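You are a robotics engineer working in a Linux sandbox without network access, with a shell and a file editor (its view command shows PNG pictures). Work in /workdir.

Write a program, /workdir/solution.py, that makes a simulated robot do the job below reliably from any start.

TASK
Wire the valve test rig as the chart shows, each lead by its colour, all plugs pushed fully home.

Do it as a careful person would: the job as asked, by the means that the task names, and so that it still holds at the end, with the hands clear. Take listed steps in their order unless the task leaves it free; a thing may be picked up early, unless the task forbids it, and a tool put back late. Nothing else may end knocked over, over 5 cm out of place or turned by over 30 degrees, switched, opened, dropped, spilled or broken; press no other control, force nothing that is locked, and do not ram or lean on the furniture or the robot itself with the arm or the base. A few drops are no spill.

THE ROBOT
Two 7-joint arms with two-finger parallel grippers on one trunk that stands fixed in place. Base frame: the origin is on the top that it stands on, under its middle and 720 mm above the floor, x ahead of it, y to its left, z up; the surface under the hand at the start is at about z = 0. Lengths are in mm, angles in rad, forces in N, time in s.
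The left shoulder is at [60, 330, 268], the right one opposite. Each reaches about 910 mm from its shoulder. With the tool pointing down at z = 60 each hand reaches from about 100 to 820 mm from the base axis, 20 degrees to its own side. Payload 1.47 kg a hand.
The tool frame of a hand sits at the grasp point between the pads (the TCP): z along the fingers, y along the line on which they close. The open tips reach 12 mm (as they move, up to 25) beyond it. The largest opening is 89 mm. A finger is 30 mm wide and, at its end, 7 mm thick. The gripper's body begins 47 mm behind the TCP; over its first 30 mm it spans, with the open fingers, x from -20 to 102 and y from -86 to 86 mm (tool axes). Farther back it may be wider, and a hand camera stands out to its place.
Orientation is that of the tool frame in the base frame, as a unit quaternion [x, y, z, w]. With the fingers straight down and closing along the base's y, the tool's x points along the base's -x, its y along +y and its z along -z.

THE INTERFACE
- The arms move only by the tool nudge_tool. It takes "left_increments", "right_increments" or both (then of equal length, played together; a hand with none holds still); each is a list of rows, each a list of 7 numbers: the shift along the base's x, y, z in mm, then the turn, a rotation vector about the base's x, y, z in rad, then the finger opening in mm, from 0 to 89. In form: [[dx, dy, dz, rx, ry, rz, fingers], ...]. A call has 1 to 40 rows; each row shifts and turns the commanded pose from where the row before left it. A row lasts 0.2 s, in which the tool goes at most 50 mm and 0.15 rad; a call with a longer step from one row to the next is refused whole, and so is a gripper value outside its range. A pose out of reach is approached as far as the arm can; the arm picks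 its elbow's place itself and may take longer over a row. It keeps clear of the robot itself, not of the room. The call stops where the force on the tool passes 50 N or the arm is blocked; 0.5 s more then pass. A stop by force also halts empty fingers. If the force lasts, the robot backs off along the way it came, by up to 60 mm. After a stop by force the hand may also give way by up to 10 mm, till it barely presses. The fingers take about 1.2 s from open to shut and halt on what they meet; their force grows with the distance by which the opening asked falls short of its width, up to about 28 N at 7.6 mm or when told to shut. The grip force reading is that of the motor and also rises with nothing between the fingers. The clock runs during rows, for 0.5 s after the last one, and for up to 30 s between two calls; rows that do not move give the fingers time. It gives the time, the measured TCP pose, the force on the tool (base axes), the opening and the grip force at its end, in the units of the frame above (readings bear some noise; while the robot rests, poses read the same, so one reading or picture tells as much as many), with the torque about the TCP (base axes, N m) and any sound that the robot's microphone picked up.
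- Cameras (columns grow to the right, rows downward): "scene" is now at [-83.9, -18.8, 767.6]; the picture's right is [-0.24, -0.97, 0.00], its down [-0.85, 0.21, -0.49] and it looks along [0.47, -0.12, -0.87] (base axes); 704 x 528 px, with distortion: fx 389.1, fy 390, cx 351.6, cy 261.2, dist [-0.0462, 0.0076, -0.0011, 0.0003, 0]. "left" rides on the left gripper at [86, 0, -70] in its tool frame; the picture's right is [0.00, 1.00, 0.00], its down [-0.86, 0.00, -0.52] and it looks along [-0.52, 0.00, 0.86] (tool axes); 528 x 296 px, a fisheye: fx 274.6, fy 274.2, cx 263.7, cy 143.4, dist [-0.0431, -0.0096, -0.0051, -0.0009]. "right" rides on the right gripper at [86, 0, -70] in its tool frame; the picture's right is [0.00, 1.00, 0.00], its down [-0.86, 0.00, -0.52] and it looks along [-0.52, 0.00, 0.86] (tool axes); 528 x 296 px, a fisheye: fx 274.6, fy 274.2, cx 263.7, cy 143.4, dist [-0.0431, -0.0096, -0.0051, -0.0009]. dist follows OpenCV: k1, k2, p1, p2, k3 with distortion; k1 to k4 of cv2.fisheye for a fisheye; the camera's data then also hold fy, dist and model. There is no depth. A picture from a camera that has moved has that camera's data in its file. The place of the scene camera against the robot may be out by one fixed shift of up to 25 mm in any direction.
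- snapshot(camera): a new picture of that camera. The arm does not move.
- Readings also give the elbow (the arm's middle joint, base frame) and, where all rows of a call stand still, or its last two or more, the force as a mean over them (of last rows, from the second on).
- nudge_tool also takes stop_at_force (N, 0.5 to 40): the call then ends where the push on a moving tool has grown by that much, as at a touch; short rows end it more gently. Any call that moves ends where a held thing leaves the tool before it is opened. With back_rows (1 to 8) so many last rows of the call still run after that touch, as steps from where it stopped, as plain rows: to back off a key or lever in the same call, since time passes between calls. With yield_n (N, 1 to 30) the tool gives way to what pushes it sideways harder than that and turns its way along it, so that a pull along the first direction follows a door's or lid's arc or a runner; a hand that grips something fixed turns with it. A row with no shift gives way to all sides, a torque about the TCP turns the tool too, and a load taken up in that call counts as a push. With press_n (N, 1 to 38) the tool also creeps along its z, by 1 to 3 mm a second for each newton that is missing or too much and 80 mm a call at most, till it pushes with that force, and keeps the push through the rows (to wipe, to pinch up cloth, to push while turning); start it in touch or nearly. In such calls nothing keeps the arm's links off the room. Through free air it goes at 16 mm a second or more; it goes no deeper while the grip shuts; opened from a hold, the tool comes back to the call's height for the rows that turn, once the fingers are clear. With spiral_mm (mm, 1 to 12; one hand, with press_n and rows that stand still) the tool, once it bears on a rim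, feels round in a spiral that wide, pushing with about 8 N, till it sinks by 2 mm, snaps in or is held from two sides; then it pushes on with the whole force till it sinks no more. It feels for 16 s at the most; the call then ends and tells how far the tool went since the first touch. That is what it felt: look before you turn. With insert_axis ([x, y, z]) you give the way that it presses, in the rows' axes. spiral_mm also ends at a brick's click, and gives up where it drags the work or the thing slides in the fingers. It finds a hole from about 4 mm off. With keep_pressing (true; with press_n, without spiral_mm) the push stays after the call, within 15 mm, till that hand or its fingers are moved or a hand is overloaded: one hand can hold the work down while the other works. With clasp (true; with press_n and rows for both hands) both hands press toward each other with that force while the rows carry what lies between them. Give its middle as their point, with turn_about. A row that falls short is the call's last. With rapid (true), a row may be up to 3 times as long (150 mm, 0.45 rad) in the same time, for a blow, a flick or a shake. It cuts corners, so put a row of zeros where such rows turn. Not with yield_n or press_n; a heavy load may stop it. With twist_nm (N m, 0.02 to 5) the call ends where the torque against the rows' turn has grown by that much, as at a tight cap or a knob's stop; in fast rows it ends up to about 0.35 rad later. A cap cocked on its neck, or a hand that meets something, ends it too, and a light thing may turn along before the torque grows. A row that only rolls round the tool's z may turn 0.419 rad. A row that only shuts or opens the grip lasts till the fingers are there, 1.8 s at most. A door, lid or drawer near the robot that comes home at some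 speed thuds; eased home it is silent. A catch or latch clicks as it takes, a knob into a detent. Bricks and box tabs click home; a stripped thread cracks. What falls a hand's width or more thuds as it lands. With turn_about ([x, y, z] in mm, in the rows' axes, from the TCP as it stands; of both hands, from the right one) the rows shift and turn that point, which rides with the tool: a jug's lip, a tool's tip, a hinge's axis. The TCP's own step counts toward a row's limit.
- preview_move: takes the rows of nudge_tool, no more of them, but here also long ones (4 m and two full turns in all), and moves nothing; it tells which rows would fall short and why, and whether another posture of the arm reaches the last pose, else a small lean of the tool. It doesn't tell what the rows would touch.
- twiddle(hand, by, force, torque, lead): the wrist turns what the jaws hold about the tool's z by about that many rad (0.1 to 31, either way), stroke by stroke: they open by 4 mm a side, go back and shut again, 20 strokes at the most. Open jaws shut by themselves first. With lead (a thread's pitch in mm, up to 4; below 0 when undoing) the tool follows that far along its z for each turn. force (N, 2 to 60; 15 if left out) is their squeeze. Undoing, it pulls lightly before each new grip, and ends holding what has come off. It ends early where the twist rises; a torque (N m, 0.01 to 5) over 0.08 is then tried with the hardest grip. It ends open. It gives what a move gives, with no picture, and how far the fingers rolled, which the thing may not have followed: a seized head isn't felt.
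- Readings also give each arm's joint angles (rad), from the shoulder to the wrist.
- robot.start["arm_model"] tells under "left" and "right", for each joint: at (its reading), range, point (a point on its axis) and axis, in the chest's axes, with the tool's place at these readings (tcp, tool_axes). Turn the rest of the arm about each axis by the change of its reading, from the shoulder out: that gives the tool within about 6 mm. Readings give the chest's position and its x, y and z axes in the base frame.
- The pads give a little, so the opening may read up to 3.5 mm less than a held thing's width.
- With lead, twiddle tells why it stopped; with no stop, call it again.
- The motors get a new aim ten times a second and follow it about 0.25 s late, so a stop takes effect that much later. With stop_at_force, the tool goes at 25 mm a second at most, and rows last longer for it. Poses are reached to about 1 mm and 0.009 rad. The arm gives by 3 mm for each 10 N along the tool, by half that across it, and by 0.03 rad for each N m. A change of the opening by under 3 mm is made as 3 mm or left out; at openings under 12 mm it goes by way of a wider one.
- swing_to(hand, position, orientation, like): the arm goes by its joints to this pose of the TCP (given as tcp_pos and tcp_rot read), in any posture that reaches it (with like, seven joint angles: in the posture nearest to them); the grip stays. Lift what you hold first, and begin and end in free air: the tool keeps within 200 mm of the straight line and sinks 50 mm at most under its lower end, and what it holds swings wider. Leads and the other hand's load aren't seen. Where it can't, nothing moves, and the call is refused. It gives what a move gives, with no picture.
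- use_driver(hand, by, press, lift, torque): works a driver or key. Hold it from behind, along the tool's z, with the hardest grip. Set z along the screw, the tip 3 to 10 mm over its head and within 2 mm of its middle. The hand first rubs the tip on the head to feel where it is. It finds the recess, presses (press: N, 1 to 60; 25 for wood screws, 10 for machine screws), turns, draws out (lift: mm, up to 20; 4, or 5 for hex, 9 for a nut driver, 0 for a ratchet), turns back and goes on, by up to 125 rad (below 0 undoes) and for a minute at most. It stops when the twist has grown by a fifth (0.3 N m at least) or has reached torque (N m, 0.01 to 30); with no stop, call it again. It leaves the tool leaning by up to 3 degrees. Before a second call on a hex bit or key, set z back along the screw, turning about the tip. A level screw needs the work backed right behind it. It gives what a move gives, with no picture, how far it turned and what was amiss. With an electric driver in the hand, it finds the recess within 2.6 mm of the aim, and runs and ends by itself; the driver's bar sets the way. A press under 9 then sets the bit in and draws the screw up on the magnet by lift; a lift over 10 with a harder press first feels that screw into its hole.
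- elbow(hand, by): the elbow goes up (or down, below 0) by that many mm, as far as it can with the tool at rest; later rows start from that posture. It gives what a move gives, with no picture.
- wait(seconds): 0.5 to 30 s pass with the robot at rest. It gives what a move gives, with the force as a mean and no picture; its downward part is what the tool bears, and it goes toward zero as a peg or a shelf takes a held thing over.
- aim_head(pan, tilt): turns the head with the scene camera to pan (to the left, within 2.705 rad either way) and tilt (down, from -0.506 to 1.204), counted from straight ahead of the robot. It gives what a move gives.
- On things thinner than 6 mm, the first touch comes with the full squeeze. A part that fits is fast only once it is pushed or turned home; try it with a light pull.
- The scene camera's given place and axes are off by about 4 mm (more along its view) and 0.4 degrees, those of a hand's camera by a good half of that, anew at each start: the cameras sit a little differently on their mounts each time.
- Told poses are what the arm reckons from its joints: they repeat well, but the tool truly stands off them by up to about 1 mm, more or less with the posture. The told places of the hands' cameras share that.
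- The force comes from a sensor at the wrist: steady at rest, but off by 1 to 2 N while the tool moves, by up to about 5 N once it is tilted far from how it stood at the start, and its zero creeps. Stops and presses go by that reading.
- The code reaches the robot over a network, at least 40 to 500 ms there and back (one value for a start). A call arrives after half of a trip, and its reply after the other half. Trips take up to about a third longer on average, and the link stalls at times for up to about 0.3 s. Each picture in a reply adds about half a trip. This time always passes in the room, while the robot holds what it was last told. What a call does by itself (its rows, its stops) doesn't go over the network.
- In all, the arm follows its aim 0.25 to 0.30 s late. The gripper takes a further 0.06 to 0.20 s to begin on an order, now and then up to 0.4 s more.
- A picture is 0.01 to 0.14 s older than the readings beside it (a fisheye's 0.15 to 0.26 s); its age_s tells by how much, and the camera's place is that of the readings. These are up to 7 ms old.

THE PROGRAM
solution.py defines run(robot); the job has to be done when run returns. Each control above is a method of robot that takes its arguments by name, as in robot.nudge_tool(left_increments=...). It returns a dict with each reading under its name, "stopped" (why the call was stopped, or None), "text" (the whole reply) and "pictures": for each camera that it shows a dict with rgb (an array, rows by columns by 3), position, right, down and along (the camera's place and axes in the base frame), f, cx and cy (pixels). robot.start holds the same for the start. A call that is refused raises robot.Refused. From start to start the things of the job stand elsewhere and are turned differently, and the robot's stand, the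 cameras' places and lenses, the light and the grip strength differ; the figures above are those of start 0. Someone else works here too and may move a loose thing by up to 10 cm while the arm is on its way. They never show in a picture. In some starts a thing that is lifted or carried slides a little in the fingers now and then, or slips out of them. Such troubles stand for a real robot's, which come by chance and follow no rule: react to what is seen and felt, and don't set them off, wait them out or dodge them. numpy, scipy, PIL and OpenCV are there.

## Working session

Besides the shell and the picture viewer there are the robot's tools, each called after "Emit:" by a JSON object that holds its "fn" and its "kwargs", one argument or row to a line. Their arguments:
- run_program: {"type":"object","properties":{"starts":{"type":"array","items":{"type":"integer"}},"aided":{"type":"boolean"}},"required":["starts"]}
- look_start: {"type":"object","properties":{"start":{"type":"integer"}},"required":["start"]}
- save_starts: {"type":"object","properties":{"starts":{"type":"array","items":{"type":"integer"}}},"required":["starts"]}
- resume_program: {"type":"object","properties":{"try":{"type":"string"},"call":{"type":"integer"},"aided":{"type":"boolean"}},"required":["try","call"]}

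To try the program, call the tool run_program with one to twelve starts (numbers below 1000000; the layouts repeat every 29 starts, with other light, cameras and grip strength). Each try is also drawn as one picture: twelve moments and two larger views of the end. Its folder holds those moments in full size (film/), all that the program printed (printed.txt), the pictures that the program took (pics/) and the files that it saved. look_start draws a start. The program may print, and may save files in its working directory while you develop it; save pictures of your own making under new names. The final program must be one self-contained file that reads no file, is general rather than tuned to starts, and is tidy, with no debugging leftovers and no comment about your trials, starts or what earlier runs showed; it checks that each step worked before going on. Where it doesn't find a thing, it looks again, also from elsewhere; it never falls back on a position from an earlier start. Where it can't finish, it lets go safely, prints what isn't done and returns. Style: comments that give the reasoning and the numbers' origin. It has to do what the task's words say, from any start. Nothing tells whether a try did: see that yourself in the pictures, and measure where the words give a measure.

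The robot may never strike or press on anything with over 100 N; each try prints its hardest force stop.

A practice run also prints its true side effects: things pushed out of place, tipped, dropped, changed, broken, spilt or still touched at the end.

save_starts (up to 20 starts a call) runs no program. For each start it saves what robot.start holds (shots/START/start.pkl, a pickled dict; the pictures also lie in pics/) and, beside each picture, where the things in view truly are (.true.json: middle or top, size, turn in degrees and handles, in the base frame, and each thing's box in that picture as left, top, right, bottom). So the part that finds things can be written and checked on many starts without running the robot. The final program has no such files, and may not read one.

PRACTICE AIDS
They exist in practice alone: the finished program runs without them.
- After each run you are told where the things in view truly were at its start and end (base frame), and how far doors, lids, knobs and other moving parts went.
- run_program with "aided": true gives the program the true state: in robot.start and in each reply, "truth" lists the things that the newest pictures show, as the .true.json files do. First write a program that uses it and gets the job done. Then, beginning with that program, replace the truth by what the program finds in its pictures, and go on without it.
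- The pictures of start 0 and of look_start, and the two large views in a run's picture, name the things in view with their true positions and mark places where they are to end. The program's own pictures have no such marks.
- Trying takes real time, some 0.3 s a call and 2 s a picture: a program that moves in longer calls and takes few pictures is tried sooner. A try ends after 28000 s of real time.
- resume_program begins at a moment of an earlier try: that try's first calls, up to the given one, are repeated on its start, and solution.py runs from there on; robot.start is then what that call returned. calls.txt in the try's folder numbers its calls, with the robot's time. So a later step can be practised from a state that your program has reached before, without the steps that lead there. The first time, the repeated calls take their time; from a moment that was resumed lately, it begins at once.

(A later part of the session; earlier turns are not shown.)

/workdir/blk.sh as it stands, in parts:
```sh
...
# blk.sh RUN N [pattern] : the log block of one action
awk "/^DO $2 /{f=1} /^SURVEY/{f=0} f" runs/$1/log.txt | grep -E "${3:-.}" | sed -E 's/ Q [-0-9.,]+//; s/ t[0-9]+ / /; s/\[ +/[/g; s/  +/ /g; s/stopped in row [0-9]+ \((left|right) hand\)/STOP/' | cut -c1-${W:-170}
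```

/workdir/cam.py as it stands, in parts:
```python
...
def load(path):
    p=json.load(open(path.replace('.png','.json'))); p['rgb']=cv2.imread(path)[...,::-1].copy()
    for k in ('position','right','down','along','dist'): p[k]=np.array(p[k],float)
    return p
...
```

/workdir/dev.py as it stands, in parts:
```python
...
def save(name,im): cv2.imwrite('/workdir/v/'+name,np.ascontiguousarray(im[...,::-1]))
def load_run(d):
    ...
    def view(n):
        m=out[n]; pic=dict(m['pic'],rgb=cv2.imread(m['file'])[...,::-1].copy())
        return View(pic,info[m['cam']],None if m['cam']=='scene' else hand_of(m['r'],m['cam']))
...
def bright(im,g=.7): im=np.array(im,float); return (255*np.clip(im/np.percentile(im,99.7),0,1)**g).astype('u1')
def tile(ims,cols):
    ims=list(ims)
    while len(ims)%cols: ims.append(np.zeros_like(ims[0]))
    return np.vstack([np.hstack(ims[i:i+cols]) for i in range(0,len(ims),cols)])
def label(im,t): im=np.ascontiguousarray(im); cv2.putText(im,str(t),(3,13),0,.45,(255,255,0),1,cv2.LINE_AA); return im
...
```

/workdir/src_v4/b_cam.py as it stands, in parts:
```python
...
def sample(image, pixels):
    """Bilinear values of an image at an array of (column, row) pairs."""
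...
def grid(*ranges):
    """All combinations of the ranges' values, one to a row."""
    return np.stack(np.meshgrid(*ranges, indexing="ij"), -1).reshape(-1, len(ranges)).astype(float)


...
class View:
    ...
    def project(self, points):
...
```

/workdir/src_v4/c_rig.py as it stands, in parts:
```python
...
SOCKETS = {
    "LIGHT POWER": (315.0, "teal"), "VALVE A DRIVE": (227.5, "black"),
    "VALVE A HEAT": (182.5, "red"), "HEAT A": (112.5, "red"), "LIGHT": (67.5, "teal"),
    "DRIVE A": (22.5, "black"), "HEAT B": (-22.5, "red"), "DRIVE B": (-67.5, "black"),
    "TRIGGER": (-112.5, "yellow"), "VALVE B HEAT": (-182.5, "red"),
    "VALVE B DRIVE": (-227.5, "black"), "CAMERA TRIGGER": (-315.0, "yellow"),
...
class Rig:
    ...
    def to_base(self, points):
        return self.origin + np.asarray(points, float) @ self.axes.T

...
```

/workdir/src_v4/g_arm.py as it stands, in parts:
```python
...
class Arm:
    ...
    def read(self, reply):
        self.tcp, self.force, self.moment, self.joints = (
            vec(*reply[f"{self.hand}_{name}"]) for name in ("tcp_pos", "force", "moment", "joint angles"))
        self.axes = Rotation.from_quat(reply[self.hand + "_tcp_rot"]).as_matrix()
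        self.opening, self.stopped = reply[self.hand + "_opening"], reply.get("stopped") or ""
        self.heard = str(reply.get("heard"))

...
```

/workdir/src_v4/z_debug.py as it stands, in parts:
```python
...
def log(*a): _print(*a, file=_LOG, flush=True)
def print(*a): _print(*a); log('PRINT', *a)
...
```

```bash
cd /workdir && grep -vE "swing|snap " runs/027_start22/log.txt | sed -E 's/ Q [-0-9.,]+//; s/ t[0-9]+ / /; s/\[ +/[/g; s/  +/ /g; s/gap.*q7 [-0-9.]+//' | cut -c1-190 | grep -v "survey<work\|look_from"; cat > t55.py <<'EOF'
import pickle,sys
M=pickle.load(open(f'runs/{sys.argv[1]}/meta.pkl','rb'))
last={}
for m in M['meta']:
    for t in m['truth'] or []:
        if 'plug' in t['name']:
            k=(t['name'],round(t['centre'][1]/20))
            if last.get(k)!=tuple(t['centre']): print(m['n'],t['name'],t['centre']); last[k]=tuple(t['centre'])
EOF
python t55.py 027_start22
```

```text
RIG [422.9 -37.8 0. ] -0.08594366926962352 [-1. -23.9 -6.9] [array([-0.7, 1.2, 1.1]), array([2.2, 1.4, 0.8])]
5 l nudge [9.2 0.3 -44.9] -> [399.6 74.9 60.6] [-0. -0.2 -10.1] F [-0.9 -0.7 0.8] M [11 -11 5] op 24.0 g 0.1  
6 l nudge [0. 0. 0.] -> [399.4 74.8 60.3] [-0. -0.2 -10.1] F [-1.4 -0.9 0.9] M [9 -15 4] op 14.0 g 28.3  
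7 l nudge [-2.5 0. 0. ] -> [399.3 74.7 60.1] [0.1 -0.4 -10.3] F [5.4 -1.8 0.8] M [7 -19 1] op 14.0 g 27.3  
8 l nudge [-2.5 0. 0. ] -> [398.4 74.7 59.9] [0.1 -0.5 -10.4] F [7.8 -2.2 0.9] M [7 -24 0] op 13.6 g 28.1  
9 l nudge [-2.5 0. 0. ] -> [395.3 74.8 60. ] [0.1 -0.5 -10.4] F [7.3 -2.4 0.8] M [9 -21 -1] op 13.6 g 27.9  
10 l nudge [-2.5 0. 0. ] -> [389.1 74.7 59.8] [-0. -0.2 -10.1] F [-0.8 -0.6 0.8] M [8 -12 4] op 13.6 g 28.0  HEARD pop 
11 l nudge [0. 0. 0.] -> [389.2 74.7 59.8] [-0. -0.2 -10.1] F [-0.5 0. 1.1] M [9 -8 4] op 23.6 g 0.0  
12 l nudge [0. 0. 25.] -> [388.6 74.3 84.5] [-0. -0.2 -10.1] F [-1.2 -0.5 0.9] M [8 -15 4] op 23.6 g 0.1  
22 r nudge [8.8 0.7 -44.2] -> [401. -104.3 60.4] [-0.1 0.1 -10. ] F [0.1 0.5 -0.6] M [-7 0 -1] op 24.4 g 0.2  
23 r nudge [0. 0. 0.] -> [400.9 -104.9 60.4] [-0.3 0. -10. ] F [0.4 -2.2 0. ] M [-12 6 -11] op 16.0 g 28.1  
24 r nudge [-2.5 0. 0. ] -> [400.9 -104.9 60.4] [-0.3 0.1 -10.1] F [4.6 -1.6 -0.5] M [-15 4 -8] op 16.0 g 28.2  
25 r nudge [-2.5 0. 0. ] -> [400.5 -104.9 60.4] [-0.4 0.2 -10.3] F [10.8 -1. -0.7] M [-12 2 -5] op 16.0 g 27.9  
26 r nudge [-2.5 0. 0. ] -> [398. -105.1 60.1] [-0.4 0.2 -10.3] F [10.7 -1.4 -0.6] M [-5 1 -4] op 16.0 g 27.4  
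27 r nudge [-2.5 0. 0. ] -> [395.8 -105.1 60.4] [-0.4 0.2 -10.3] F [10.9 -1.3 -0.7] M [-11 0 -6] op 16.0 g 28.2  
28 r nudge [-2.5 0. 0. ] -> [394.5 -105. 60.4] [-0.5 0.3 -10.4] F [12.9 -1.1 -0.8] M [-15 -6 -4] op 16.0 g 27.6  
29 r nudge [-2.5 0. 0. ] -> [392.4 -105.1 60.5] [-0.5 0.3 -10.4] F [13.7 -1.2 -0.9] M [-11 -8 -2] op 16.0 g 27.7  
30 r nudge [-2.5 0. 0. ] -> [386. -105. 60.9] [-0.3 0. -10.3] F [5.5 -1.4 -0.7] M [-11 -8 -8] op 16.0 g 28.0  
31 r nudge [0. 0. 0.] -> [386. -105. 60.9] [-0.3 0. -10.3] F [0.5 0.6 -0.7] M [-6 7 -2] op 23.6 g 0.0  
32 r nudge [0. 0. 25.] -> [383.2 -103.5 85.3] [0. 0.1 -10.3] F [0.1 0.4 -0.9] M [-5 0 -1] op 23.6 g 0.1  
42 r nudge [9. 0.4 -44.9] -> [400.3 -352.8 60.3] [-0.2 0.1 -10.2] F [0.4 0.5 -0.7] M [-8 4 -2] op 23.6 g 0.0  
43 r nudge [0. 0. 0.] -> [400.8 -352.4 59.8] [-0.1 -0.3 -10.2] F [0. 2.4 -1. ] M [1 -2 4] op 14.0 g 28.3  
44 r nudge [-2.5 0. 0. ] -> [400.8 -352.4 59.9] [-0.1 -0.2 -10.2] F [7.9 2.3 -1. ] M [-1 -4 3] op 14.0 g 27.8  
45 r nudge [-2.5 0. 0. ] -> [400.7 -352.5 59.8] [-0. -0.3 -10.3] F [13.7 2.8 -3.6] M [0 -1 5] op 14.0 g 27.9  
46 r nudge [-2.5 0. 0. ] -> [398.5 -352.6 59.9] [-0. -0.3 -10.3] F [15.6 3.2 -4.3] M [0 5 5] op 14.0 g 28.4  
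47 r nudge [-2.5 0. 0. ] -> [392.7 -352.5 60.1] [-0. -0.3 -10. ] F [5.5 1.8 -1. ] M [6 1 6] op 14.0 g 27.5  
48 r nudge [0. 0. 0.] -> [392.7 -352.5 60. ] [-0. -0.3 -10. ] F [0.6 0.4 -0.9] M [-3 7 0] op 23.6 g 0.0  
49 r nudge [0. 0. 25.] -> [390. -352.8 85. ] [-0. -0.3 -10.1] F [0.2 0.6 -0.8] M [-8 1 -2] op 23.6 g 0.0  
SURVEY 54
DO 59 press left HEAT A socket [423. 74.7 40. ] aim [-0.7 -0.4 0. ] [-23.8 112.1 60.1 -0.1 10. 0. ]
64 press<work l nudge stop [0.1 -0. -35.6] -> [364.3 74.4 59.8] [-0. 0. -10.4] F [-0.8 -0.3 1.1] M [5 -8 4] op 23.6 g 0.0  
65 shove<press l nudge stop [-0. 0.1 0.3] -> [364.4 74.3 60. ] [-0.1 0. -9.9] F [-0.9 -0.3 1.1] M [4 -10 4] op 23.6 g 0.0  
66 shove<press l nudge [0. 0. 0.] -> [364.4 74.3 59.9] [-0.1 0. -9.9] F [-0.8 -0.1 1.1] M [2 -7 4] op 9.6 g 0.0  
67 shove<press l nudge [2.7 -0. 0. ] -> [366.3 74.5 60.2] [-0.1 0. -9.9] F [-1. -0.4 1.2] M [7 -11 3] op 9.6 g 0.0  
68 shove<press l nudge [2.7 -0. 0. ] -> [369.8 74.1 59.6] [-0.1 0. -9.9] F [-0.8 -0.7 0.8] M [10 -10 5] op 9.6 g 0.1  
69 shove<press l nudge [2.7 -0. 0. ] -> [372. 75.4 59.9] [-0. 0. -9.9] F [-1. -0.9 1. ] M [13 -12 5] op 9.6 g 0.1  
70 shove<press l nudge [2.7 -0. 0. ] -> [374.8 75. 60.3] [-0.1 0. -9.9] F [-0.8 -0.5 1.2] M [8 -9 4] op 9.6 g 0.2  
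71 shove<press l nudge [2.7 -0. 0. ] -> [377.4 75. 60. ] [-0.1 0. -10.4] F [-0.8 -0.3 1.1] M [5 -7 3] op 9.6 g 0.0  
72 shove<press l nudge [2.7 -0. 0. ] -> [379.7 74.7 60.1] [-0.1 0. -9.9] F [-1.1 -0.3 1.1] M [5 -12 3] op 9.6 g 0.0  
73 shove<press l nudge [-2.9 0.4 0.2] -> [377.4 74.7 60.3] [-0.1 0. -9.9] F [-0.5 -0.5 1.2] M [7 -2 3] op 9.6 g 0.0  
74 shove<press l nudge [0. 0. 0.] -> [377.2 74.7 60.3] [-0.1 0. -9.9] F [-0.6 -0.7 1.2] M [10 -4 5] op 23.6 g 0.1  
75 press<work l nudge [0. 0. 35.] -> [377.1 74.7 95.8] [-0.1 0. -9.9] F [-0.7 -0.3 0.9] M [6 -7 4] op 23.6 g 0.1  
SURVEY 79 HEATA:(-31,91,-15|0.59)
DO 84 tow left HEAT A socket [423. 74.7 40. ] aim [-0.7 -0.4 0. ] [-92.2 119.6 26.3 -48.9 5.7 0. ] [-212.1 79.5 26.3 -48.9 5.7 0. ]
85 take<tow l nudge [0. 0. 0.] -> [279.6 364.1 449.7] [34.6 0. 19.9] F [-0.7 -0.9 0.3] M [13 -10 1] op 16.8 g 0.1  
90 take<tow l nudge [0. 0. 0.] -> [315.7 82.4 101.4] [-48.8 -0.1 -5.7] F [-0.6 -0.4 0.7] M [7 -7 4] op 16.8 g 0.1  
93 take<tow l nudge [0. 0. 0.] -> [324.8 81.7 51. ] [-59. -0. -5.8] F [-0.8 -0.6 0.8] M [10 -10 4] op 16.8 g 0.0  
95 take<tow l nudge stop [4.7 -0.7 -6.7] -> [330.2 80.7 44.5] [-57.3 0. -5.7] F [-0.8 -0.6 0.9] M [10 -10 4] op 16.8 g 0.0  
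96 touch_down<take l nudge stop [-0.7 0.3 -22.2] -> [328.8 80.9 26.6] [-56.8 0. -5.8] F [-0.5 -0.3 1.1] M [8 -9 4] op 16.8 g 0.4  stopped in row 12 (left hand): the force on the tool changed
97 take<tow l nudge [0. 0. 0.] -> [328.8 81. 26.6] [-56.8 0. -5.8] F [-0.9 -0.3 1. ] M [9 -12 4] op 4.0 g 27.5  
98 lift<tow l nudge stop [0. 0. 25.] -> [328.9 81.3 51.5] [-56.8 -0. -5.7] F [-0.7 -0.5 0.8] M [9 -8 5] op 4.0 g 27.9  
101 touch_down<tow l nudge stop [-0. 0.1 -23.6] -> [211.4 42.2 28.1] [-48.9 -0.3 -5.9] F [0.3 0.5 1.2] M [8 -14 1] op 4.0 g 27.8  
102 tow<work l nudge [0. 0. 0.] -> [211.4 41.8 27. ] [-48.9 -0.3 -5.9] F [-0.6 -0.2 0.8] M [3 -9 3] op 18.8 g 0.2  
103 let_go<work l nudge [0. 0. 25.] -> [211.5 42. 52.6] [-48.9 -0.3 -6. ] F [-0.6 -0.4 1.1] M [6 -8 4] op 18.8 g 0.0  
SURVEY 108 HEATA:(-245,79,154|0.96)
DO 113 connect right HEAT A socket [423. 74.7 40. ] aim [1.2 0.3 -0.1] [-236.8 75.3 27.1 -205.7 10. 0. ]
119 take<connect r nudge [0. 0. 0.] -> [186.7 37.6 102.3] [154.2 -0.1 -10. ] F [0. 0.6 -0.8] M [-8 2 0] op 23.6 g 0.0  
122 take<connect r nudge [0. 0. 0.] -> [183. 36.3 52.2] [154.8 -0.2 -10.2] F [0. 0.6 -1.4] M [-7 3 0] op 23.6 g 0.1  
124 take<connect r nudge stop [0.6 0.5 -7.1] -> [183.6 36.8 45. ] [155.2 0.1 -10. ] F [0.1 0.5 -0.7] M [-8 2 0] op 23.6 g 0.1  
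125 touch_down<take r nudge stop [-0. -0. -21.9] -> [183.7 37.1 27.1] [155.2 0.1 -10. ] F [0.3 0.3 -0.5] M [-3 6 -1] op 24.0 g 0.0  stopped in row 11 (right hand): the force on the tool chan
126 take<connect r nudge [0. 0. 0.] -> [183.6 37.1 27.2] [155.2 0.1 -10. ] F [0. 0.4 -0.8] M [-5 4 -1] op 14.0 g 28.5  
127 lift<connect r nudge stop [0. 0. 25.] -> [183.5 37.6 51.5] [155.2 0.1 -10. ] F [-0.1 0.4 -1.5] M [-5 3 -1] op 14.0 g 28.2  
138 insert<connect r nudge [1.5 -0.3 -34.9] -> [376.6 75.2 59.9] [-0. 0. -9.9] F [0.1 0.4 -1. ] M [-4 0 -1] op 14.0 g 27.6  
139 insert<connect r nudge stop [8.6 -0.1 0.2] -> [385.8 75.1 60.4] [-0.5 0. -10.4] F [-0.2 0.6 -0.8] M [-9 -3 -3] op 14.0 g 27.6  
140 insert<connect r nudge [1.9 -0. -0.3] -> [387.4 74.8 60.6] [-0. 0. -9.9] F [-0.2 0.7 -0.8] M [-8 -2 -3] op 14.0 g 28.0  
141 push<insert r nudge [5. -0. 0.] -> [391.9 74.7 60.4] [-0. 0. -9.9] F [-1.6 1. -0.6] M [-13 4 -4] op 14.0 g 27.9  
142 push<insert r nudge [2.7 0.1 0.1] -> [393.5 74.6 60.3] [-0. -0.1 -9.9] F [-3.6 0.5 0.1] M [-15 2 -5] op 14.0 g 27.9  
143 push<insert r nudge [2.7 -0.1 0.3] -> [394.4 74.8 60.6] [0.1 -0.2 -9.8] F [-6.2 -0.6 0.7] M [-13 4 -7] op 14.0 g 28.1  
144 push<insert r nudge [2.7 -0.4 0.4] -> [395.9 74.7 60.5] [-0.1 -0.1 -9.6] F [-8.7 -1. 0.5] M [-12 16 -8] op 14.0 g 27.5  
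145 push<insert r nudge [2.7 -0.5 0.4] -> [397.5 74.8 60.3] [0.1 -0.1 -9.6] F [-9.3 0.3 0.1] M [-12 13 -4] op 14.0 g 28.1  
147 push<insert r nudge [2.7 -0.2 0.1] -> [400. 74.4 60.3] [0. 0.2 -9.9] F [-12.4 -0.9 -0.1] M [-9 25 -2] op 14.0 g 28.1  
148 push<insert r nudge [2.7 -0.5 0.2] -> [400. 74.5 60.3] [0.2 -0.1 -9.9] F [-17.6 -2.6 2.3] M [-13 29 -5] op 14.0 g 27.9  
149 push<insert r nudge [-11.3 1.4 -2.1] -> [400.1 74.4 60.4] [0.2 0.1 -9.8] F [-0.6 0.7 -0.9] M [-10 7 -3] op 14.0 g 27.7  
150 insert<connect r nudge [0. 0. 0.] -> [400.1 74.4 60.4] [0.2 0.1 -9.8] F [0.3 0.8 -0.8] M [-10 4 -2] op 23.6 g 0.0  
151 connect<work r nudge [0. 0. 25.] -> [399.6 74.2 84.7] [0.2 0.1 -9.8] F [0.3 0.7 -1. ] M [-10 3 -3] op 23.6 g 0.1  
SURVEY 156
INSPECT VALVE A DRIVE True
INSPECT VALVE A HEAT True
INSPECT LIGHT POWER True
INSPECT DRIVE A True
INSPECT HEAT A True
INSPECT LIGHT True
INSPECT DRIVE B False
INSPECT HEAT B True
INSPECT TRIGGER True
INSPECT VALVE B DRIVE True
INSPECT VALVE B HEAT True
INSPECT CAMERA TRIGGER False
DO 201 press left DRIVE B socket [422.8 -105.2 40. ] aim [-0.7 -0.4 0. ] [-23.8 -67.9 59.1 -0.1 10. 0. ]
202 press<work l nudge [0. 0. 0.] -> [279.7 364.2 450. ] [34.9 -0.1 19.8] F [-0.6 -0.8 0.9] M [13 -10 2] op 24.0 g 0.0  
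207 press<work l nudge stop [0.3 0.5 -35.3] -> [363.4 -104.9 58.7] [-0.2 0.1 -10.1] F [-0.9 -0.3 1.2] M [4 -8 3] op 24.0 g 0.0  
208 shove<press l nudge stop [0.6 -0.6 0.4] -> [364.8 -104.9 58.9] [0.3 -0.4 -10.1] F [-0.6 -0.3 1.4] M [4 -4 3] op 24.0 g 0.2  
209 shove<press l nudge [0. 0. 0.] -> [364.4 -105. 58.8] [0.3 -0.4 -9.8] F [-1.1 -0.2 1.6] M [2 -11 4] op 16.0 g 18.2  
210 shove<press l nudge [2.7 -0. 0. ] -> [364.5 -105. 58.5] [-0.1 0.1 -9.8] F [-4.9 0. 1.3] M [1 2 6] op 16.0 g 18.6  
211 shove<press l nudge [2.7 -0. 0. ] -> [365.4 -105. 58.6] [-0.1 0.2 -9.8] F [-7.3 1.1 2.7] M [1 0 12] op 16.0 g 18.3  
212 shove<press l nudge [2.7 -0. 0. ] -> [366.5 -105. 58.8] [-0.2 0. -9.8] F [-9.4 1.5 3.6] M [6 6 13] op 16.0 g 18.6  
213 shove<press l nudge [2.7 -0. 0. ] -> [366.9 -105.8 58.8] [-0.3 0.1 -9.6] F [-14. 2.8 5.1] M [4 3 13] op 16.0 g 18.7  
214 shove<press l nudge [2.7 -0. 0. ] -> [366.9 -105.9 58.6] [-0.3 0. -9.8] F [-17. 2.8 5.9] M [10 11 13] op 16.0 g 18.6  
215 shove<press l nudge [2.7 -0. 0. ] -> [368.4 -106.1 58.1] [-0.3 0. -9.6] F [-19.2 3.3 6.4] M [17 22 15] op 16.0 g 18.3  
216 shove<press l nudge [2.7 -0. 1. ] -> [368.8 -106.3 57.9] [-0.1 0.2 -9.9] F [-22.1 4.4 6.3] M [8 21 12] op 16.0 g 18.5  
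217 shove<press l nudge [1.5 -0. 1. ] -> [368.8 -106.2 58.1] [-0.1 0.4 -9.8] F [-23.2 4.4 5.6] M [11 26 13] op 16.0 g 18.7  
218 shove<press l nudge [0.9 -0. 1. ] -> [376.7 -106.2 59. ] [-0.2 -0.4 -10.3] F [-12.3 0.5 0.2] M [7 17 6] op 16.0 g 18.8  
219 shove<press l nudge [2.7 -0. 0. ] -> [378.9 -106. 59. ] [-0.2 -0.4 -10.3] F [-12.5 0.4 -0.1] M [3 21 3] op 16.0 g 18.3  
220 shove<press l nudge [2.7 -0. 0. ] -> [382. -106. 59.] [-0.2 -0.1 -10. ] F [-12. -0.1 0.5] M [5 13 3] op 16.0 g 18.3  
221 shove<press l nudge [-11.1 -1. -2.8] -> [382. -106. 59.] [0.2 -0.1 -10. ] F [2.9 -2.8 0.9] M [0 -2 -11] op 16.0 g 18.8  
222 shove<press l nudge [0. 0. 0.] -> [382. -106. 59.] [0.2 -0.1 -10.1] F [-1. -0.2 0.9] M [3 -11 3] op 24.0 g 0.0  
223 press<work l nudge [0. 0. 35.] -> [379.2 -105.9 94.4] [0.2 -0.1 -10.1] F [-0.8 -0.4 1.3] M [5 -8 2] op 24.0 g 0.0  
SURVEY 227 DRIVEB:(-6,-52,-3|0.34)
DO 232 press right CAMERA TRIGGER socket [422.4 -352.7 40. ] aim [0.5 -0.1 0.1] [-22.5 -315.1 60.2 -0.1 10. 0. ]
237 press<work r nudge stop [-0.1 0.2 -34.9] -> [364.8 -353. 60.4] [-0.3 -0.3 -9.9] F [0.7 0.5 -0.7] M [-6 9 -2] op 23.6 g 0.1  
238 shove<press r nudge stop [0.1 0.3 -0.2] -> [364.7 -353.1 60.4] [0.2 -0.2 -10.4] F [0.1 0.6 -0.8] M [-8 -1 -1] op 23.6 g 0.0  
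239 shove<press r nudge [0. 0. 0.] -> [364.7 -352.6 60.3] [0.3 0.3 -10.6] F [0.2 0.6 -0.8] M [-5 3 0] op 9.6 g 0.2  
240 shove<press r nudge [2.7 -0. 0. ] -> [367.1 -352.4 60.3] [0.2 -0.2 -9.9] F [-0.2 0.8 -1. ] M [-10 0 -2] op 9.6 g 0.2  
241 shove<press r nudge [2.7 -0. 0. ] -> [367.7 -352.1 58.9] [-0.2 -0.2 -9.5] F [-5.1 0.9 -0.1] M [-7 15 -1] op 9.6 g 0.1  
242 shove<press r nudge [2.7 -0. 0. ] -> [367.9 -351.8 57.9] [-0.2 0.2 -9.6] F [-9.5 0.7 -0.2] M [-4 24 0] op 9.6 g 0.2  
243 shove<press r nudge [2.7 -0. 0. ] -> [368.2 -351.5 57.5] [-0.1 -0.2 -9.3] F [-15.4 0.8 1.2] M [-9 30 0] op 9.6 g 0.7  
244 shove<press r nudge [2.7 -0. 0. ] -> [368.4 -351.6 56.8] [-0.2 0.4 -9.3] F [-20.6 -0.3 3.8] M [-7 37 0] op 9.6 g 0.3  
245 shove<press r nudge [1.6 -0. 1. ] -> [368.4 -351.3 56.7] [-0.1 -0.3 -9.5] F [-23.7 -0.1 4.4] M [-9 45 -2] op 9.6 g 0.1  
246 shove<press r nudge [0.1 -0. 1. ] -> [368.4 -351.5 56.9] [-0.1 0.1 -9.6] F [-22.8 -1.1 2.2] M [-8 48 -2] op 9.6 g 0.2  
247 shove<press r nudge [0.5 -0. 1. ] -> [368.3 -351.4 57.2] [-0.2 0.1 -10. ] F [-23.6 -0.4 1. ] M [-8 47 -2] op 9.6 g 0.7  
248 shove<press r nudge [0.1 -0. 1. ] -> [368.5 -351.3 58.2] [0.1 -0. -9.8] F [-23.5 -0.4 -0.4] M [-8 44 -5] op 9.6 g 0.4  
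249 shove<press r nudge [0.2 -0. 1. ] -> [369.4 -351.7 59.6] [0.1 -0. -9.9] F [-22.2 -0.8 -0.4] M [-12 43 -7] op 10.0 g 0.1  
250 shove<press r nudge [0.8 -0. 1. ] -> [369.5 -351.8 59.7] [0.1 -0.1 -10.2] F [-23.4 -0.6 0.5] M [-10 49 -4] op 10.0 g 0.6  
251 shove<press r nudge [0.2 -0. 1. ] -> [371.1 -351.6 62.3] [-0.4 -0.2 -10.1] F [-18.9 0.8 -0.9] M [-6 42 4] op 10.0 g 0.5  
252 shove<press r nudge [2.4 -0. 1. ] -> [371.5 -351.9 61.8] [0.1 0.2 -9.9] F [-23.3 -1.2 -0.3] M [-9 48 -2] op 10.0 g 1.2  
253 shove<press r nudge [0.3 -0. 1. ] -> [372. -352. 62.4] [0.1 0.2 -9.8] F [-22.8 -0.8 -0.9] M [-8 49 0] op 10.0 g 0.5  
254 shove<press r nudge [0.5 -0. 1. ] -> [372.1 -351.6 63.3] [-0.3 -0.4 -10. ] F [-24.4 -0.2 -1.6] M [-10 54 3] op 10.0 g 0.8  
255 shove<press r nudge [-0.3 0. 1. ] -> [372.2 -351.7 63.8] [-0.2 0. -9.8] F [-21.2 -1. -4.7] M [-8 54 2] op 10.0 g 0.9  
256 shove<press r nudge [-14.3 0.9 -7.5] -> [371.2 -352.1 63.7] [0.3 -0.1 -10.2] F [0.1 0.4 -1.2] M [-6 2 -2] op 9.6 g 0.1  
257 shove<press r nudge stop [-6.3 -0.6 -3.5] -> [364.4 -351.9 60.3] [-0.2 -0.1 -9.9] F [0.7 0.8 -0.3] M [-7 -1 -2] op 9.6 g 0.0  
258 shove<press r nudge [2.7 -0. 0. ] -> [367.1 -351.9 60.6] [-0.1 0.2 -10.2] F [0.1 0.6 -1. ] M [-4 -2 0] op 9.6 g 0.1  
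259 shove<press r nudge [2.7 -0. 0. ] -> [369.1 -352.1 60.3] [-0.2 0.1 -10.2] F [0.1 0.7 -0.6] M [-7 4 0] op 9.6 g 0.3  
260 shove<press r nudge [2.7 -0. 0. ] -> [371.3 -352.2 60. ] [-0.1 0.2 -10.1] F [-2.5 0.5 -1. ] M [-2 4 -1] op 9.6 g 0.3  
261 shove<press r nudge [2.7 -0. 0. ] -> [371.8 -352. 59.7] [-0.2 -0.1 -9.4] F [-8.1 -0.1 2.8] M [-10 9 -3] op 9.6 g 0.0  
262 shove<press r nudge [2.7 -0. 0. ] -> [371.8 -352. 59.4] [0.1 -0.2 -9.4] F [-14.8 -0.8 4.6] M [-13 16 -8] op 9.6 g 0.5  
263 shove<press r nudge [2.7 -0. 0. ] -> [371.9 -352. 58.9] [-0.1 0.2 -9.4] F [-21.5 -1.9 8.5] M [-11 36 -9] op 9.6 g 0.0  
264 shove<press r nudge [2.7 -0. 0. ] -> [372.3 -351.7 58.6] [-0.3 0. -9.4] F [-27.3 -1.5 11.8] M [-14 32 -10] op 10.0 g 0.6  
265 shove<press r nudge [2.7 -0. 0. ] -> [372.4 -351.7 58.5] [-0.1 -0.2 -9.4] F [-33.3 -2.4 13.8] M [-13 43 -15] op 10.0 g 1.3  
266 shove<press r nudge [2.7 -0. 1. ] -> [372.5 -351.6 58.5] [-0.1 -0.2 -8.9] F [-39.3 -2.5 15.9] M [-15 50 -16] op 10.4 g 1.1  
267 shove<press r nudge [0. -0. 1.] -> [372.4 -351.7 58.4] [-0.1 0.1 -9.8] F [-37.9 -3.2 12. ] M [-17 58 -15] op 10.4 g 1.8  
268 shove<press r nudge [0.7 -0. 1. ] -> [372.4 -351.7 58.5] [-0.2 0.1 -9.8] F [-36.5 -3.1 9.2] M [-17 57 -15] op 10.4 g 1.3  
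269 shove<press r nudge [1.4 -0. 1. ] -> [372.5 -351.5 58.5] [-0. -0.2 -9.8] F [-39.4 -3.7 8.8] M [-11 66 -18] op 10.4 g 1.9  
270 shove<press r nudge [-0. 0. 1.] -> [372.5 -351.7 58.7] [0.1 -0.1 -9.8] F [-37.7 -1.9 6.1] M [-11 68 -15] op 10.4 g 1.3  
271 shove<press r nudge [0.8 -0. 1. ] -> [372.6 -351.5 58.7] [-0.3 0.1 -9.8] F [-38.6 -4.2 4.4] M [-14 75 -16] op 10.4 g 1.0  
272 shove<press r nudge [-21. 0.4 -7.6] -> [370.9 -351.8 58.9] [-0.2 0.4 -10.2] F [0.5 0.4 -0.6] M [-2 6 -2] op 9.6 g 0.2  
273 shove<press r nudge [0. 0. 0.] -> [370.6 -351.9 58.7] [-0.2 0.4 -10.3] F [0.3 0.6 -0.8] M [-7 4 -1] op 23.6 g 0.1  
274 press<work r nudge [0. 0. 35.] -> [370.3 -351.9 94.2] [-0.2 0.4 -10.3] F [0.1 0.2 -0.8] M [-1 2 -1] op 23.6 g 0.1  
SURVEY 278 DRIVEB:(-3,-95,1|0.35)
SURVEY 319 DRIVEB:(-3,-94,2|0.33)
PRINT Not known to be home: DRIVE B
55 black plug [404.0, -106.0, 39.0]
55 black plug [419.0, -265.0, 40.0]
55 black plug [419.0, -15.0, 40.0]
55 black plug [419.0, 189.0, 40.0]
55 red plug [391.0, 52.0, 7.0]
55 red plug [409.0, 145.0, 40.0]
55 red plug [409.0, -61.0, 40.0]
55 red plug [409.0, -221.0, 40.0]
55 teal plug [411.0, 30.0, 40.0]
55 teal plug [411.0, 276.0, 40.0]
109 red plug [177.0, 41.0, 7.0]
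109 red plug [409.0, 144.0, 40.0]
157 red plug [409.0, 75.0, 40.0]
228 black plug [419.0, -106.0, 40.0]
```

```bash
cd /workdir && python - <<'EOF'
import pickle
M=pickle.load(open('runs/027_start22/meta.pkl','rb'))
for m in M['meta']:
    print(m['n'],m['who'],m['cam'],[(t['name'],t['centre']) for t in m['truth'] or [] if 'yellow' in t['name']],len(m['truth'] or []))
EOF
grep HEARD runs/027_start22/log.txt | cut -c1-100; cat t52.py; cat f1.txt f2.txt | cut -c1-60
```

```text
55 scene_view<survey scene [('yellow lead', [339.0, -240.0, 21.0])] 16
57 survey<work left [('yellow lead', [339.0, -240.0, 21.0])] 16
59 survey<work right [('yellow lead', [339.0, -240.0, 21.0])] 16
80 scene_view<survey scene [('yellow lead', [339.0, -240.0, 21.0])] 16
82 survey<work left [('yellow lead', [339.0, -240.0, 21.0])] 16
84 survey<work right [('yellow lead', [339.0, -240.0, 21.0])] 16
91 take<tow left [('yellow lead', [339.0, -240.0, 21.0])] 16
94 take<tow left [('yellow lead', [339.0, -240.0, 21.0])] 16
109 scene_view<survey scene [('yellow lead', [339.0, -240.0, 21.0])] 16
111 survey<work left [('yellow lead', [339.0, -240.0, 21.0])] 16
113 survey<work right [('yellow lead', [339.0, -240.0, 21.0])] 16
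120 take<connect right [('yellow lead', [339.0, -240.0, 21.0])] 16
123 take<connect right [('yellow lead', [339.0, -240.0, 21.0])] 16
157 scene_view<survey scene [('yellow lead', [339.0, -240.0, 21.0])] 16
159 survey<work left [('yellow lead', [339.0, -240.0, 21.0])] 16
161 survey<work right [('yellow lead', [339.0, -240.0, 21.0])] 16
167 look_from<inspect left [('yellow lead', [339.0, -240.0, 21.0])] 16
177 look_from<inspect left [('yellow lead', [339.0, -240.0, 21.0])] 16
187 look_from<inspect right [('yellow lead', [339.0, -240.0, 21.0])] 16
197 look_from<inspect right [('yellow lead', [339.0, -240.0, 21.0])] 16
228 scene_view<survey scene [('yellow lead', [339.0, -240.0, 21.0])] 16
230 survey<work left [('yellow lead', [339.0, -240.0, 21.0])] 16
232 survey<work right [('yellow lead', [339.0, -240.0, 21.0])] 16
279 scene_view<survey scene [('yellow lead', [341.0, -241.0, 22.0])] 16
281 survey<work left [('yellow lead', [341.0, -241.0, 22.0])] 16
283 survey<work right [('yellow lead', [341.0, -241.0, 22.0])] 16
287 look_from<look_around left [('yellow lead', [341.0, -241.0, 22.0])] 16
293 look_from<look_around left [('yellow lead', [341.0, -241.0, 22.0])] 16
300 look_from<look_around left [('yellow lead', [341.0, -241.0, 22.0])] 16
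306 look_from<look_around right [('yellow lead', [341.0, -241.0, 22.0])] 16
311 look_from<look_around right [('yellow lead', [341.0, -241.0, 22.0])] 16
317 look_from<look_around right [('yellow lead', [341.0, -241.0, 22.0])] 16
320 scene_view<survey scene [('yellow lead', [341.0, -241.0, 22.0])] 16
322 survey<work left [('yellow lead', [341.0, -241.0, 22.0])] 16
324 survey<work right [('yellow lead', [341.0, -241.0, 22.0])] 16
10 t1270  l nudge [-2.5  0.   0. ] -> [389.1  74.7  59.8] [ -0.   -0.2 -10.1] F [-0.8 -0.6  0.8] M [
146 t1458 push<insert r nudge [ 2.7 -0.1  0.3] -> [399.9  74.4  60.2] [ -0.1   0.2 -10.1] F [-8.9  0
exec(open('dev.py').read())
ims=[]
for run in sys.argv[1:]:
    rig,M,view=load_run('runs/'+run)
    for n,m in M.items():
        if m['who']=='look_from<inspect':
            v=view(n); im=cv2.resize(bright(v.picture['rgb']),None,fx=1.5,fy=1.5)
            for name,(y,c) in SOCKETS.items():
                for x in (0,-28):
                    P=v.project(rig.to_base([[x,y+RADIUS[c]*np.cos(a),40+RADIUS[c]*np.sin(a)] for a in np.linspace(0,6.3,9)]))
                    for p in P: cv2.circle(im,tuple(((p+.5)*1.5-.5).round().astype(int).tolist()),0,(255,0,255),-1)
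            ims.append(label(im,n))
save('a.png',tile(ims,2))
0 [ 423 -138] OK 15 c370 5s/1s tBL:HA(-59,86,-93|b18 t0.6 s-
1 [423 -38] OK 17 c464 7s/1s tBL:T(-53,-119,100|b18 t0.6 s-0
2 [ 423 -138] OK 17 c487 8s/3s tR:HA(-64,41,-93|b26 t0.6 s0.
3 [ 423 -138] OK 15 c372 4s/1s tL:HA(-44,60,-85|b25 t0.6 s-0
4 [423  12] OK 16 c411 4s/1s tL:DA(-312,8,-106|b23 t0.1 s0.0
5 [423 -38] OK 22 c450 5s/1s tL:T(-59,-94,75|b24 t0.1 s0.0 d
6 [423 -38] OK 18 c486 11s/2s tBL:HA(-64,43,-93|b18 t0.6 s-0
7 [ 373 -138] OK 15 c456 11s/3s tBR:HA(-54,8,-92|b18 t0.6 s-
8 [ 423 -138] OK 19 c416 5s/1s tL:T(-35,-57,88|b25 t0.6 s0.9
9 [373 112] OK 20 c573 30s/8s tBL:HA(-40,114,-96|b18 t0.6 s-
10 [ 323 -188] OK 23 c602 19s/5s tL:HA(-37,108,-90|b25 t0.6 
11 [423  12] OK 25 c516 8s/1s tL:HA(-33,70,-88|b24 t0.6 s-0.
12 [ 423 -138] OK 16 c397 5s/1s tBL:HA(-40,99,-95|b18 t0.6 s
13 [ 423 -138] OK 21 c442 4s/1s tL:HA(-55,104,-95|b203 t0.6 
14 [ 423 -138] OK 25 c466 7s/1s !no room for  tL:HA(-141,-45
15 [ 423 -138] OK 19 c406 5s/1s tBL:T(-62,-43,92|b18 t0.6 s0
16 [ 373 -138] OK 32 c653 13s/1s tL:HA(-30,51,-89|b25 t0.6 s
17 [423 -38] OK 17 c451 7s/2s tBL:T(-41,-121,98|b18 t0.6 s-0
18 [ 423 -138] OK 17 c435 6s/1s tL:HA(-62,114,-106|b62 t0.6 
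19 [ 373 -188] OK 41 c849 33s/3s tR:HA(-31,-42,-90|b61 t0.6 
20 [423 -88] OK 13 c346 4s/1s tBL:HA(-39,86,-94|b18 t0.6 s-0
21 [423 -38] OK 19 c471 6s/1s tL:HA(-35,2,-88|b26 t0.6 s0.5 
22 [423 -38] OK 26 c546 9s/2s tL:HA(-29,24,-86|b24 t0.6 s-0.
23 [ 373 -188] OK 16 c458 6s/1s tBR:T(-40,-74,89|b18 t0.6 s-
24 [423 -88] OK 28 c561 10s/1s tBL:HA(-47,104,-88|b18 t0.6 s
25 [ 423 -138] OK 17 c376 4s/1s tBL:HA(-67,94,-92|b18 t0.1 s
26 [423 -38] OK 20 c499 8s/1s tR:HB(-324,62,106|b43 t0.6 s0.
27 [423 -38] OK 21 c475 7s/1s tL:HB(-317,60,99|b61 t0.6 s-0.
28 [ 423 -138] OK 20 c512 8s/2s tL:HA(-35,16,-83|b24 t0.6 s-
```

```bash
cd /workdir && cat > t56.py <<'EOF'
exec(open('dev.py').read())
ims=[]
name=sys.argv[1]
for spec in sys.argv[2:]:
    run,n=spec.split(':'); rig,M,view=load_run('runs/'+run); v=view(int(n)); y,c=SOCKETS[name]
    P=rig.to_base(grid(np.arange(12,-60,-.2),np.arange(y+25,y-25,-.2),[42])); im=sample(np.asarray(v.picture['rgb']),v.project(P)).reshape(360,250,3); im=bright(im).copy()
    for x in (0,-28): im[int((12-x)*5),::4]=(255,0,255)
    ims.append(label(im,spec[-9:]))
save('a.png',tile(ims,len(ims)))
EOF
python t56.py "CAMERA TRIGGER" 026_start22:971 027_start22:197 027_start22:311 027_start22:306 2>&1 | tail -3; grep -n "look_from<inspect snap" runs/026_start22/log.txt
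```

```text
                                                               ~~~~^^^^^^^^
  File "<string>", line 25, in view
KeyError: 971
1009:949 look_from<inspect snap left
1020:957 look_from<inspect snap left
1031:965 look_from<inspect snap right
1042:973 look_from<inspect snap right
```

```bash
cd /workdir && python t56.py "CAMERA TRIGGER" 026_start22:973 027_start22:197 027_start22:311 027_start22:306 2>&1 | tail -3
```

```text
(no output)
```

View /workdir/v/a.png

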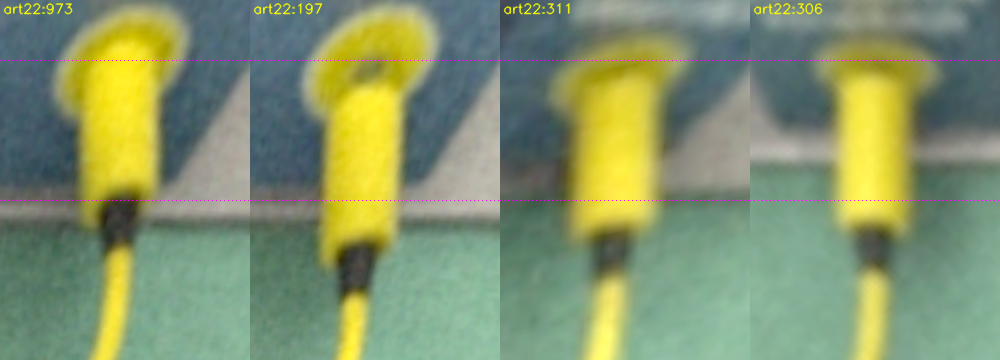

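```bash
cd /workdir && for r in runs/02[2-6]_*; do echo $r shove-lines $(grep -c "shove<" $r/log.txt) snaps $(grep -c "HEARD snap" $r/log.txt) pops $(grep -c "HEARD pop" $r/log.txt) other "$(grep -o "HEARD.*" $r/log.txt | grep -v "snap\|pop" | cut -c1-30 | sort | uniq -c | tr '\n' ' ')"; done; grep -l "shove<" runs/*/log.txt; python - <<'EOF'
import re,glob,numpy as np
# push force at the snap and number of push steps per insertion
for f in sorted(glob.glob('/workdir/runs/02[56]_*/log.txt')):
    out=[];cur=[]
    for l in open(f):
        if 'push<insert' in l:
            F=np.array(re.search(r'F \[([^\]]*)\]',l)[1].split(),float); cur.append((-F[0],'snap' in l))
        elif cur:
            k=[i for i,c in enumerate(cur) if c[1]]
            out.append(f"{len(cur)}:{max(c[0] for c in cur[:k[0]+1]):.0f}/{max(c[0] for c in cur):.0f}" if k else f"{len(cur)}:NO/{max(c[0] for c in cur):.0f}"); cur=[]
    print(f.split('/')[-2],*out)
EOF
```

```text
runs/022_start16 shove-lines snaps pops other 
runs/023_start16 shove-lines snaps pops other 
runs/024_start16 shove-lines snaps pops other 
runs/025_start11 shove-lines 0 snaps 6 pops 0 other 
runs/025_start13 shove-lines 11 snaps 11 pops 0 other 
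runs/025_start16 shove-lines 0 snaps 11 pops 0 other 
runs/025_start18 shove-lines 0 snaps 11 pops 0 other 
runs/025_start19 shove-lines 0 snaps 0 pops 0 other 
runs/025_start22 shove-lines 0 snaps 0 pops 0 other 
runs/025_start4 shove-lines 12 snaps 9 pops 0 other 
runs/025_start9 shove-lines 0 snaps 10 pops 0 other 
runs/026_start16 shove-lines 0 snaps 12 pops 0 other 
runs/026_start19 shove-lines 0 snaps 12 pops 0 other 
runs/026_start22 shove-lines 0 snaps 12 pops 0 other 
runs/026_start9 shove-lines 0 snaps 12 pops 0 other 
runs/025_start13/log.txt
runs/025_start4/log.txt
runs/027_start22/log.txt
025_start11 11:17/22 14:21/26 18:18/23 11:11/18 12:21/26 16:12/19
025_start13 14:19/24 12:16/26 25:NO/36 12:19/24 11:22/26 10:13/24 26:28/35 17:22/26 11:12/23 11:17/26 10:11/21 18:18/20
025_start16 9:10/20 13:15/21 10:12/23 11:16/20 9:14/22 19:20/29 11:13/24 20:25/26 18:23/26 9:11/20 18:24/30
025_start18 10:16/23 13:16/20 18:16/20 12:16/25 17:14/23 9:8/13 11:20/28 18:17/27 17:23/29 10:9/22 12:23/30
025_start19
025_start22
025_start4 12:20/24 12:16/22 25:NO/38 10:10/17 17:16/18 10:12/20 9:11/21 18:18/26 10:16/22 16:15/18
025_start9 17:21/27 17:21/27 8:10/18 10:14/24 17:21/28 10:10/20 12:18/27 11:14/24 9:12/19 18:19/27
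026_start16 9:10/19 14:15/22 20:26/26 10:10/20 18:22/29 11:15/21 9:14/25 18:24/30 18:16/24 11:13/24 11:14/23 9:11/20
026_start19 11:11/21 17:17/22 10:12/17 16:15/22 10:18/27 10:12/23 9:12/21 19:24/30 17:16/22 11:16/25 10:9/19 9:10/17
026_start22 9:9/16 14:21/26 17:11/19 18:14/22 11:18/24 18:22/26 10:11/21 9:12/23 12:22/29 10:13/24 11:12/16 17:18/21
026_start9 11:19/25 17:23/24 11:14/26 9:11/23 10:16/26 9:11/18 17:20/25 17:19/24 10:9/18 11:15/28 18:22/27 9:12/22grep: runs/022_start16/log.txt: No such file or directory
grep: runs/022_start16/log.txt: No such file or directory
grep: runs/022_start16/log.txt: No such file or directory
grep: runs/022_start16/log.txt: No such file or directory
grep: runs/023_start16/log.txt: No such file or directory
grep: runs/023_start16/log.txt: No such file or directory
grep: runs/023_start16/log.txt: No such file or directory
grep: runs/023_start16/log.txt: No such file or directory
grep: runs/024_start16/log.txt: No such file or directory
grep: runs/024_start16/log.txt: No such file or directory
grep: runs/024_start16/log.txt: No such file or directory
grep: runs/024_start16/log.txt: No such file or directory
```

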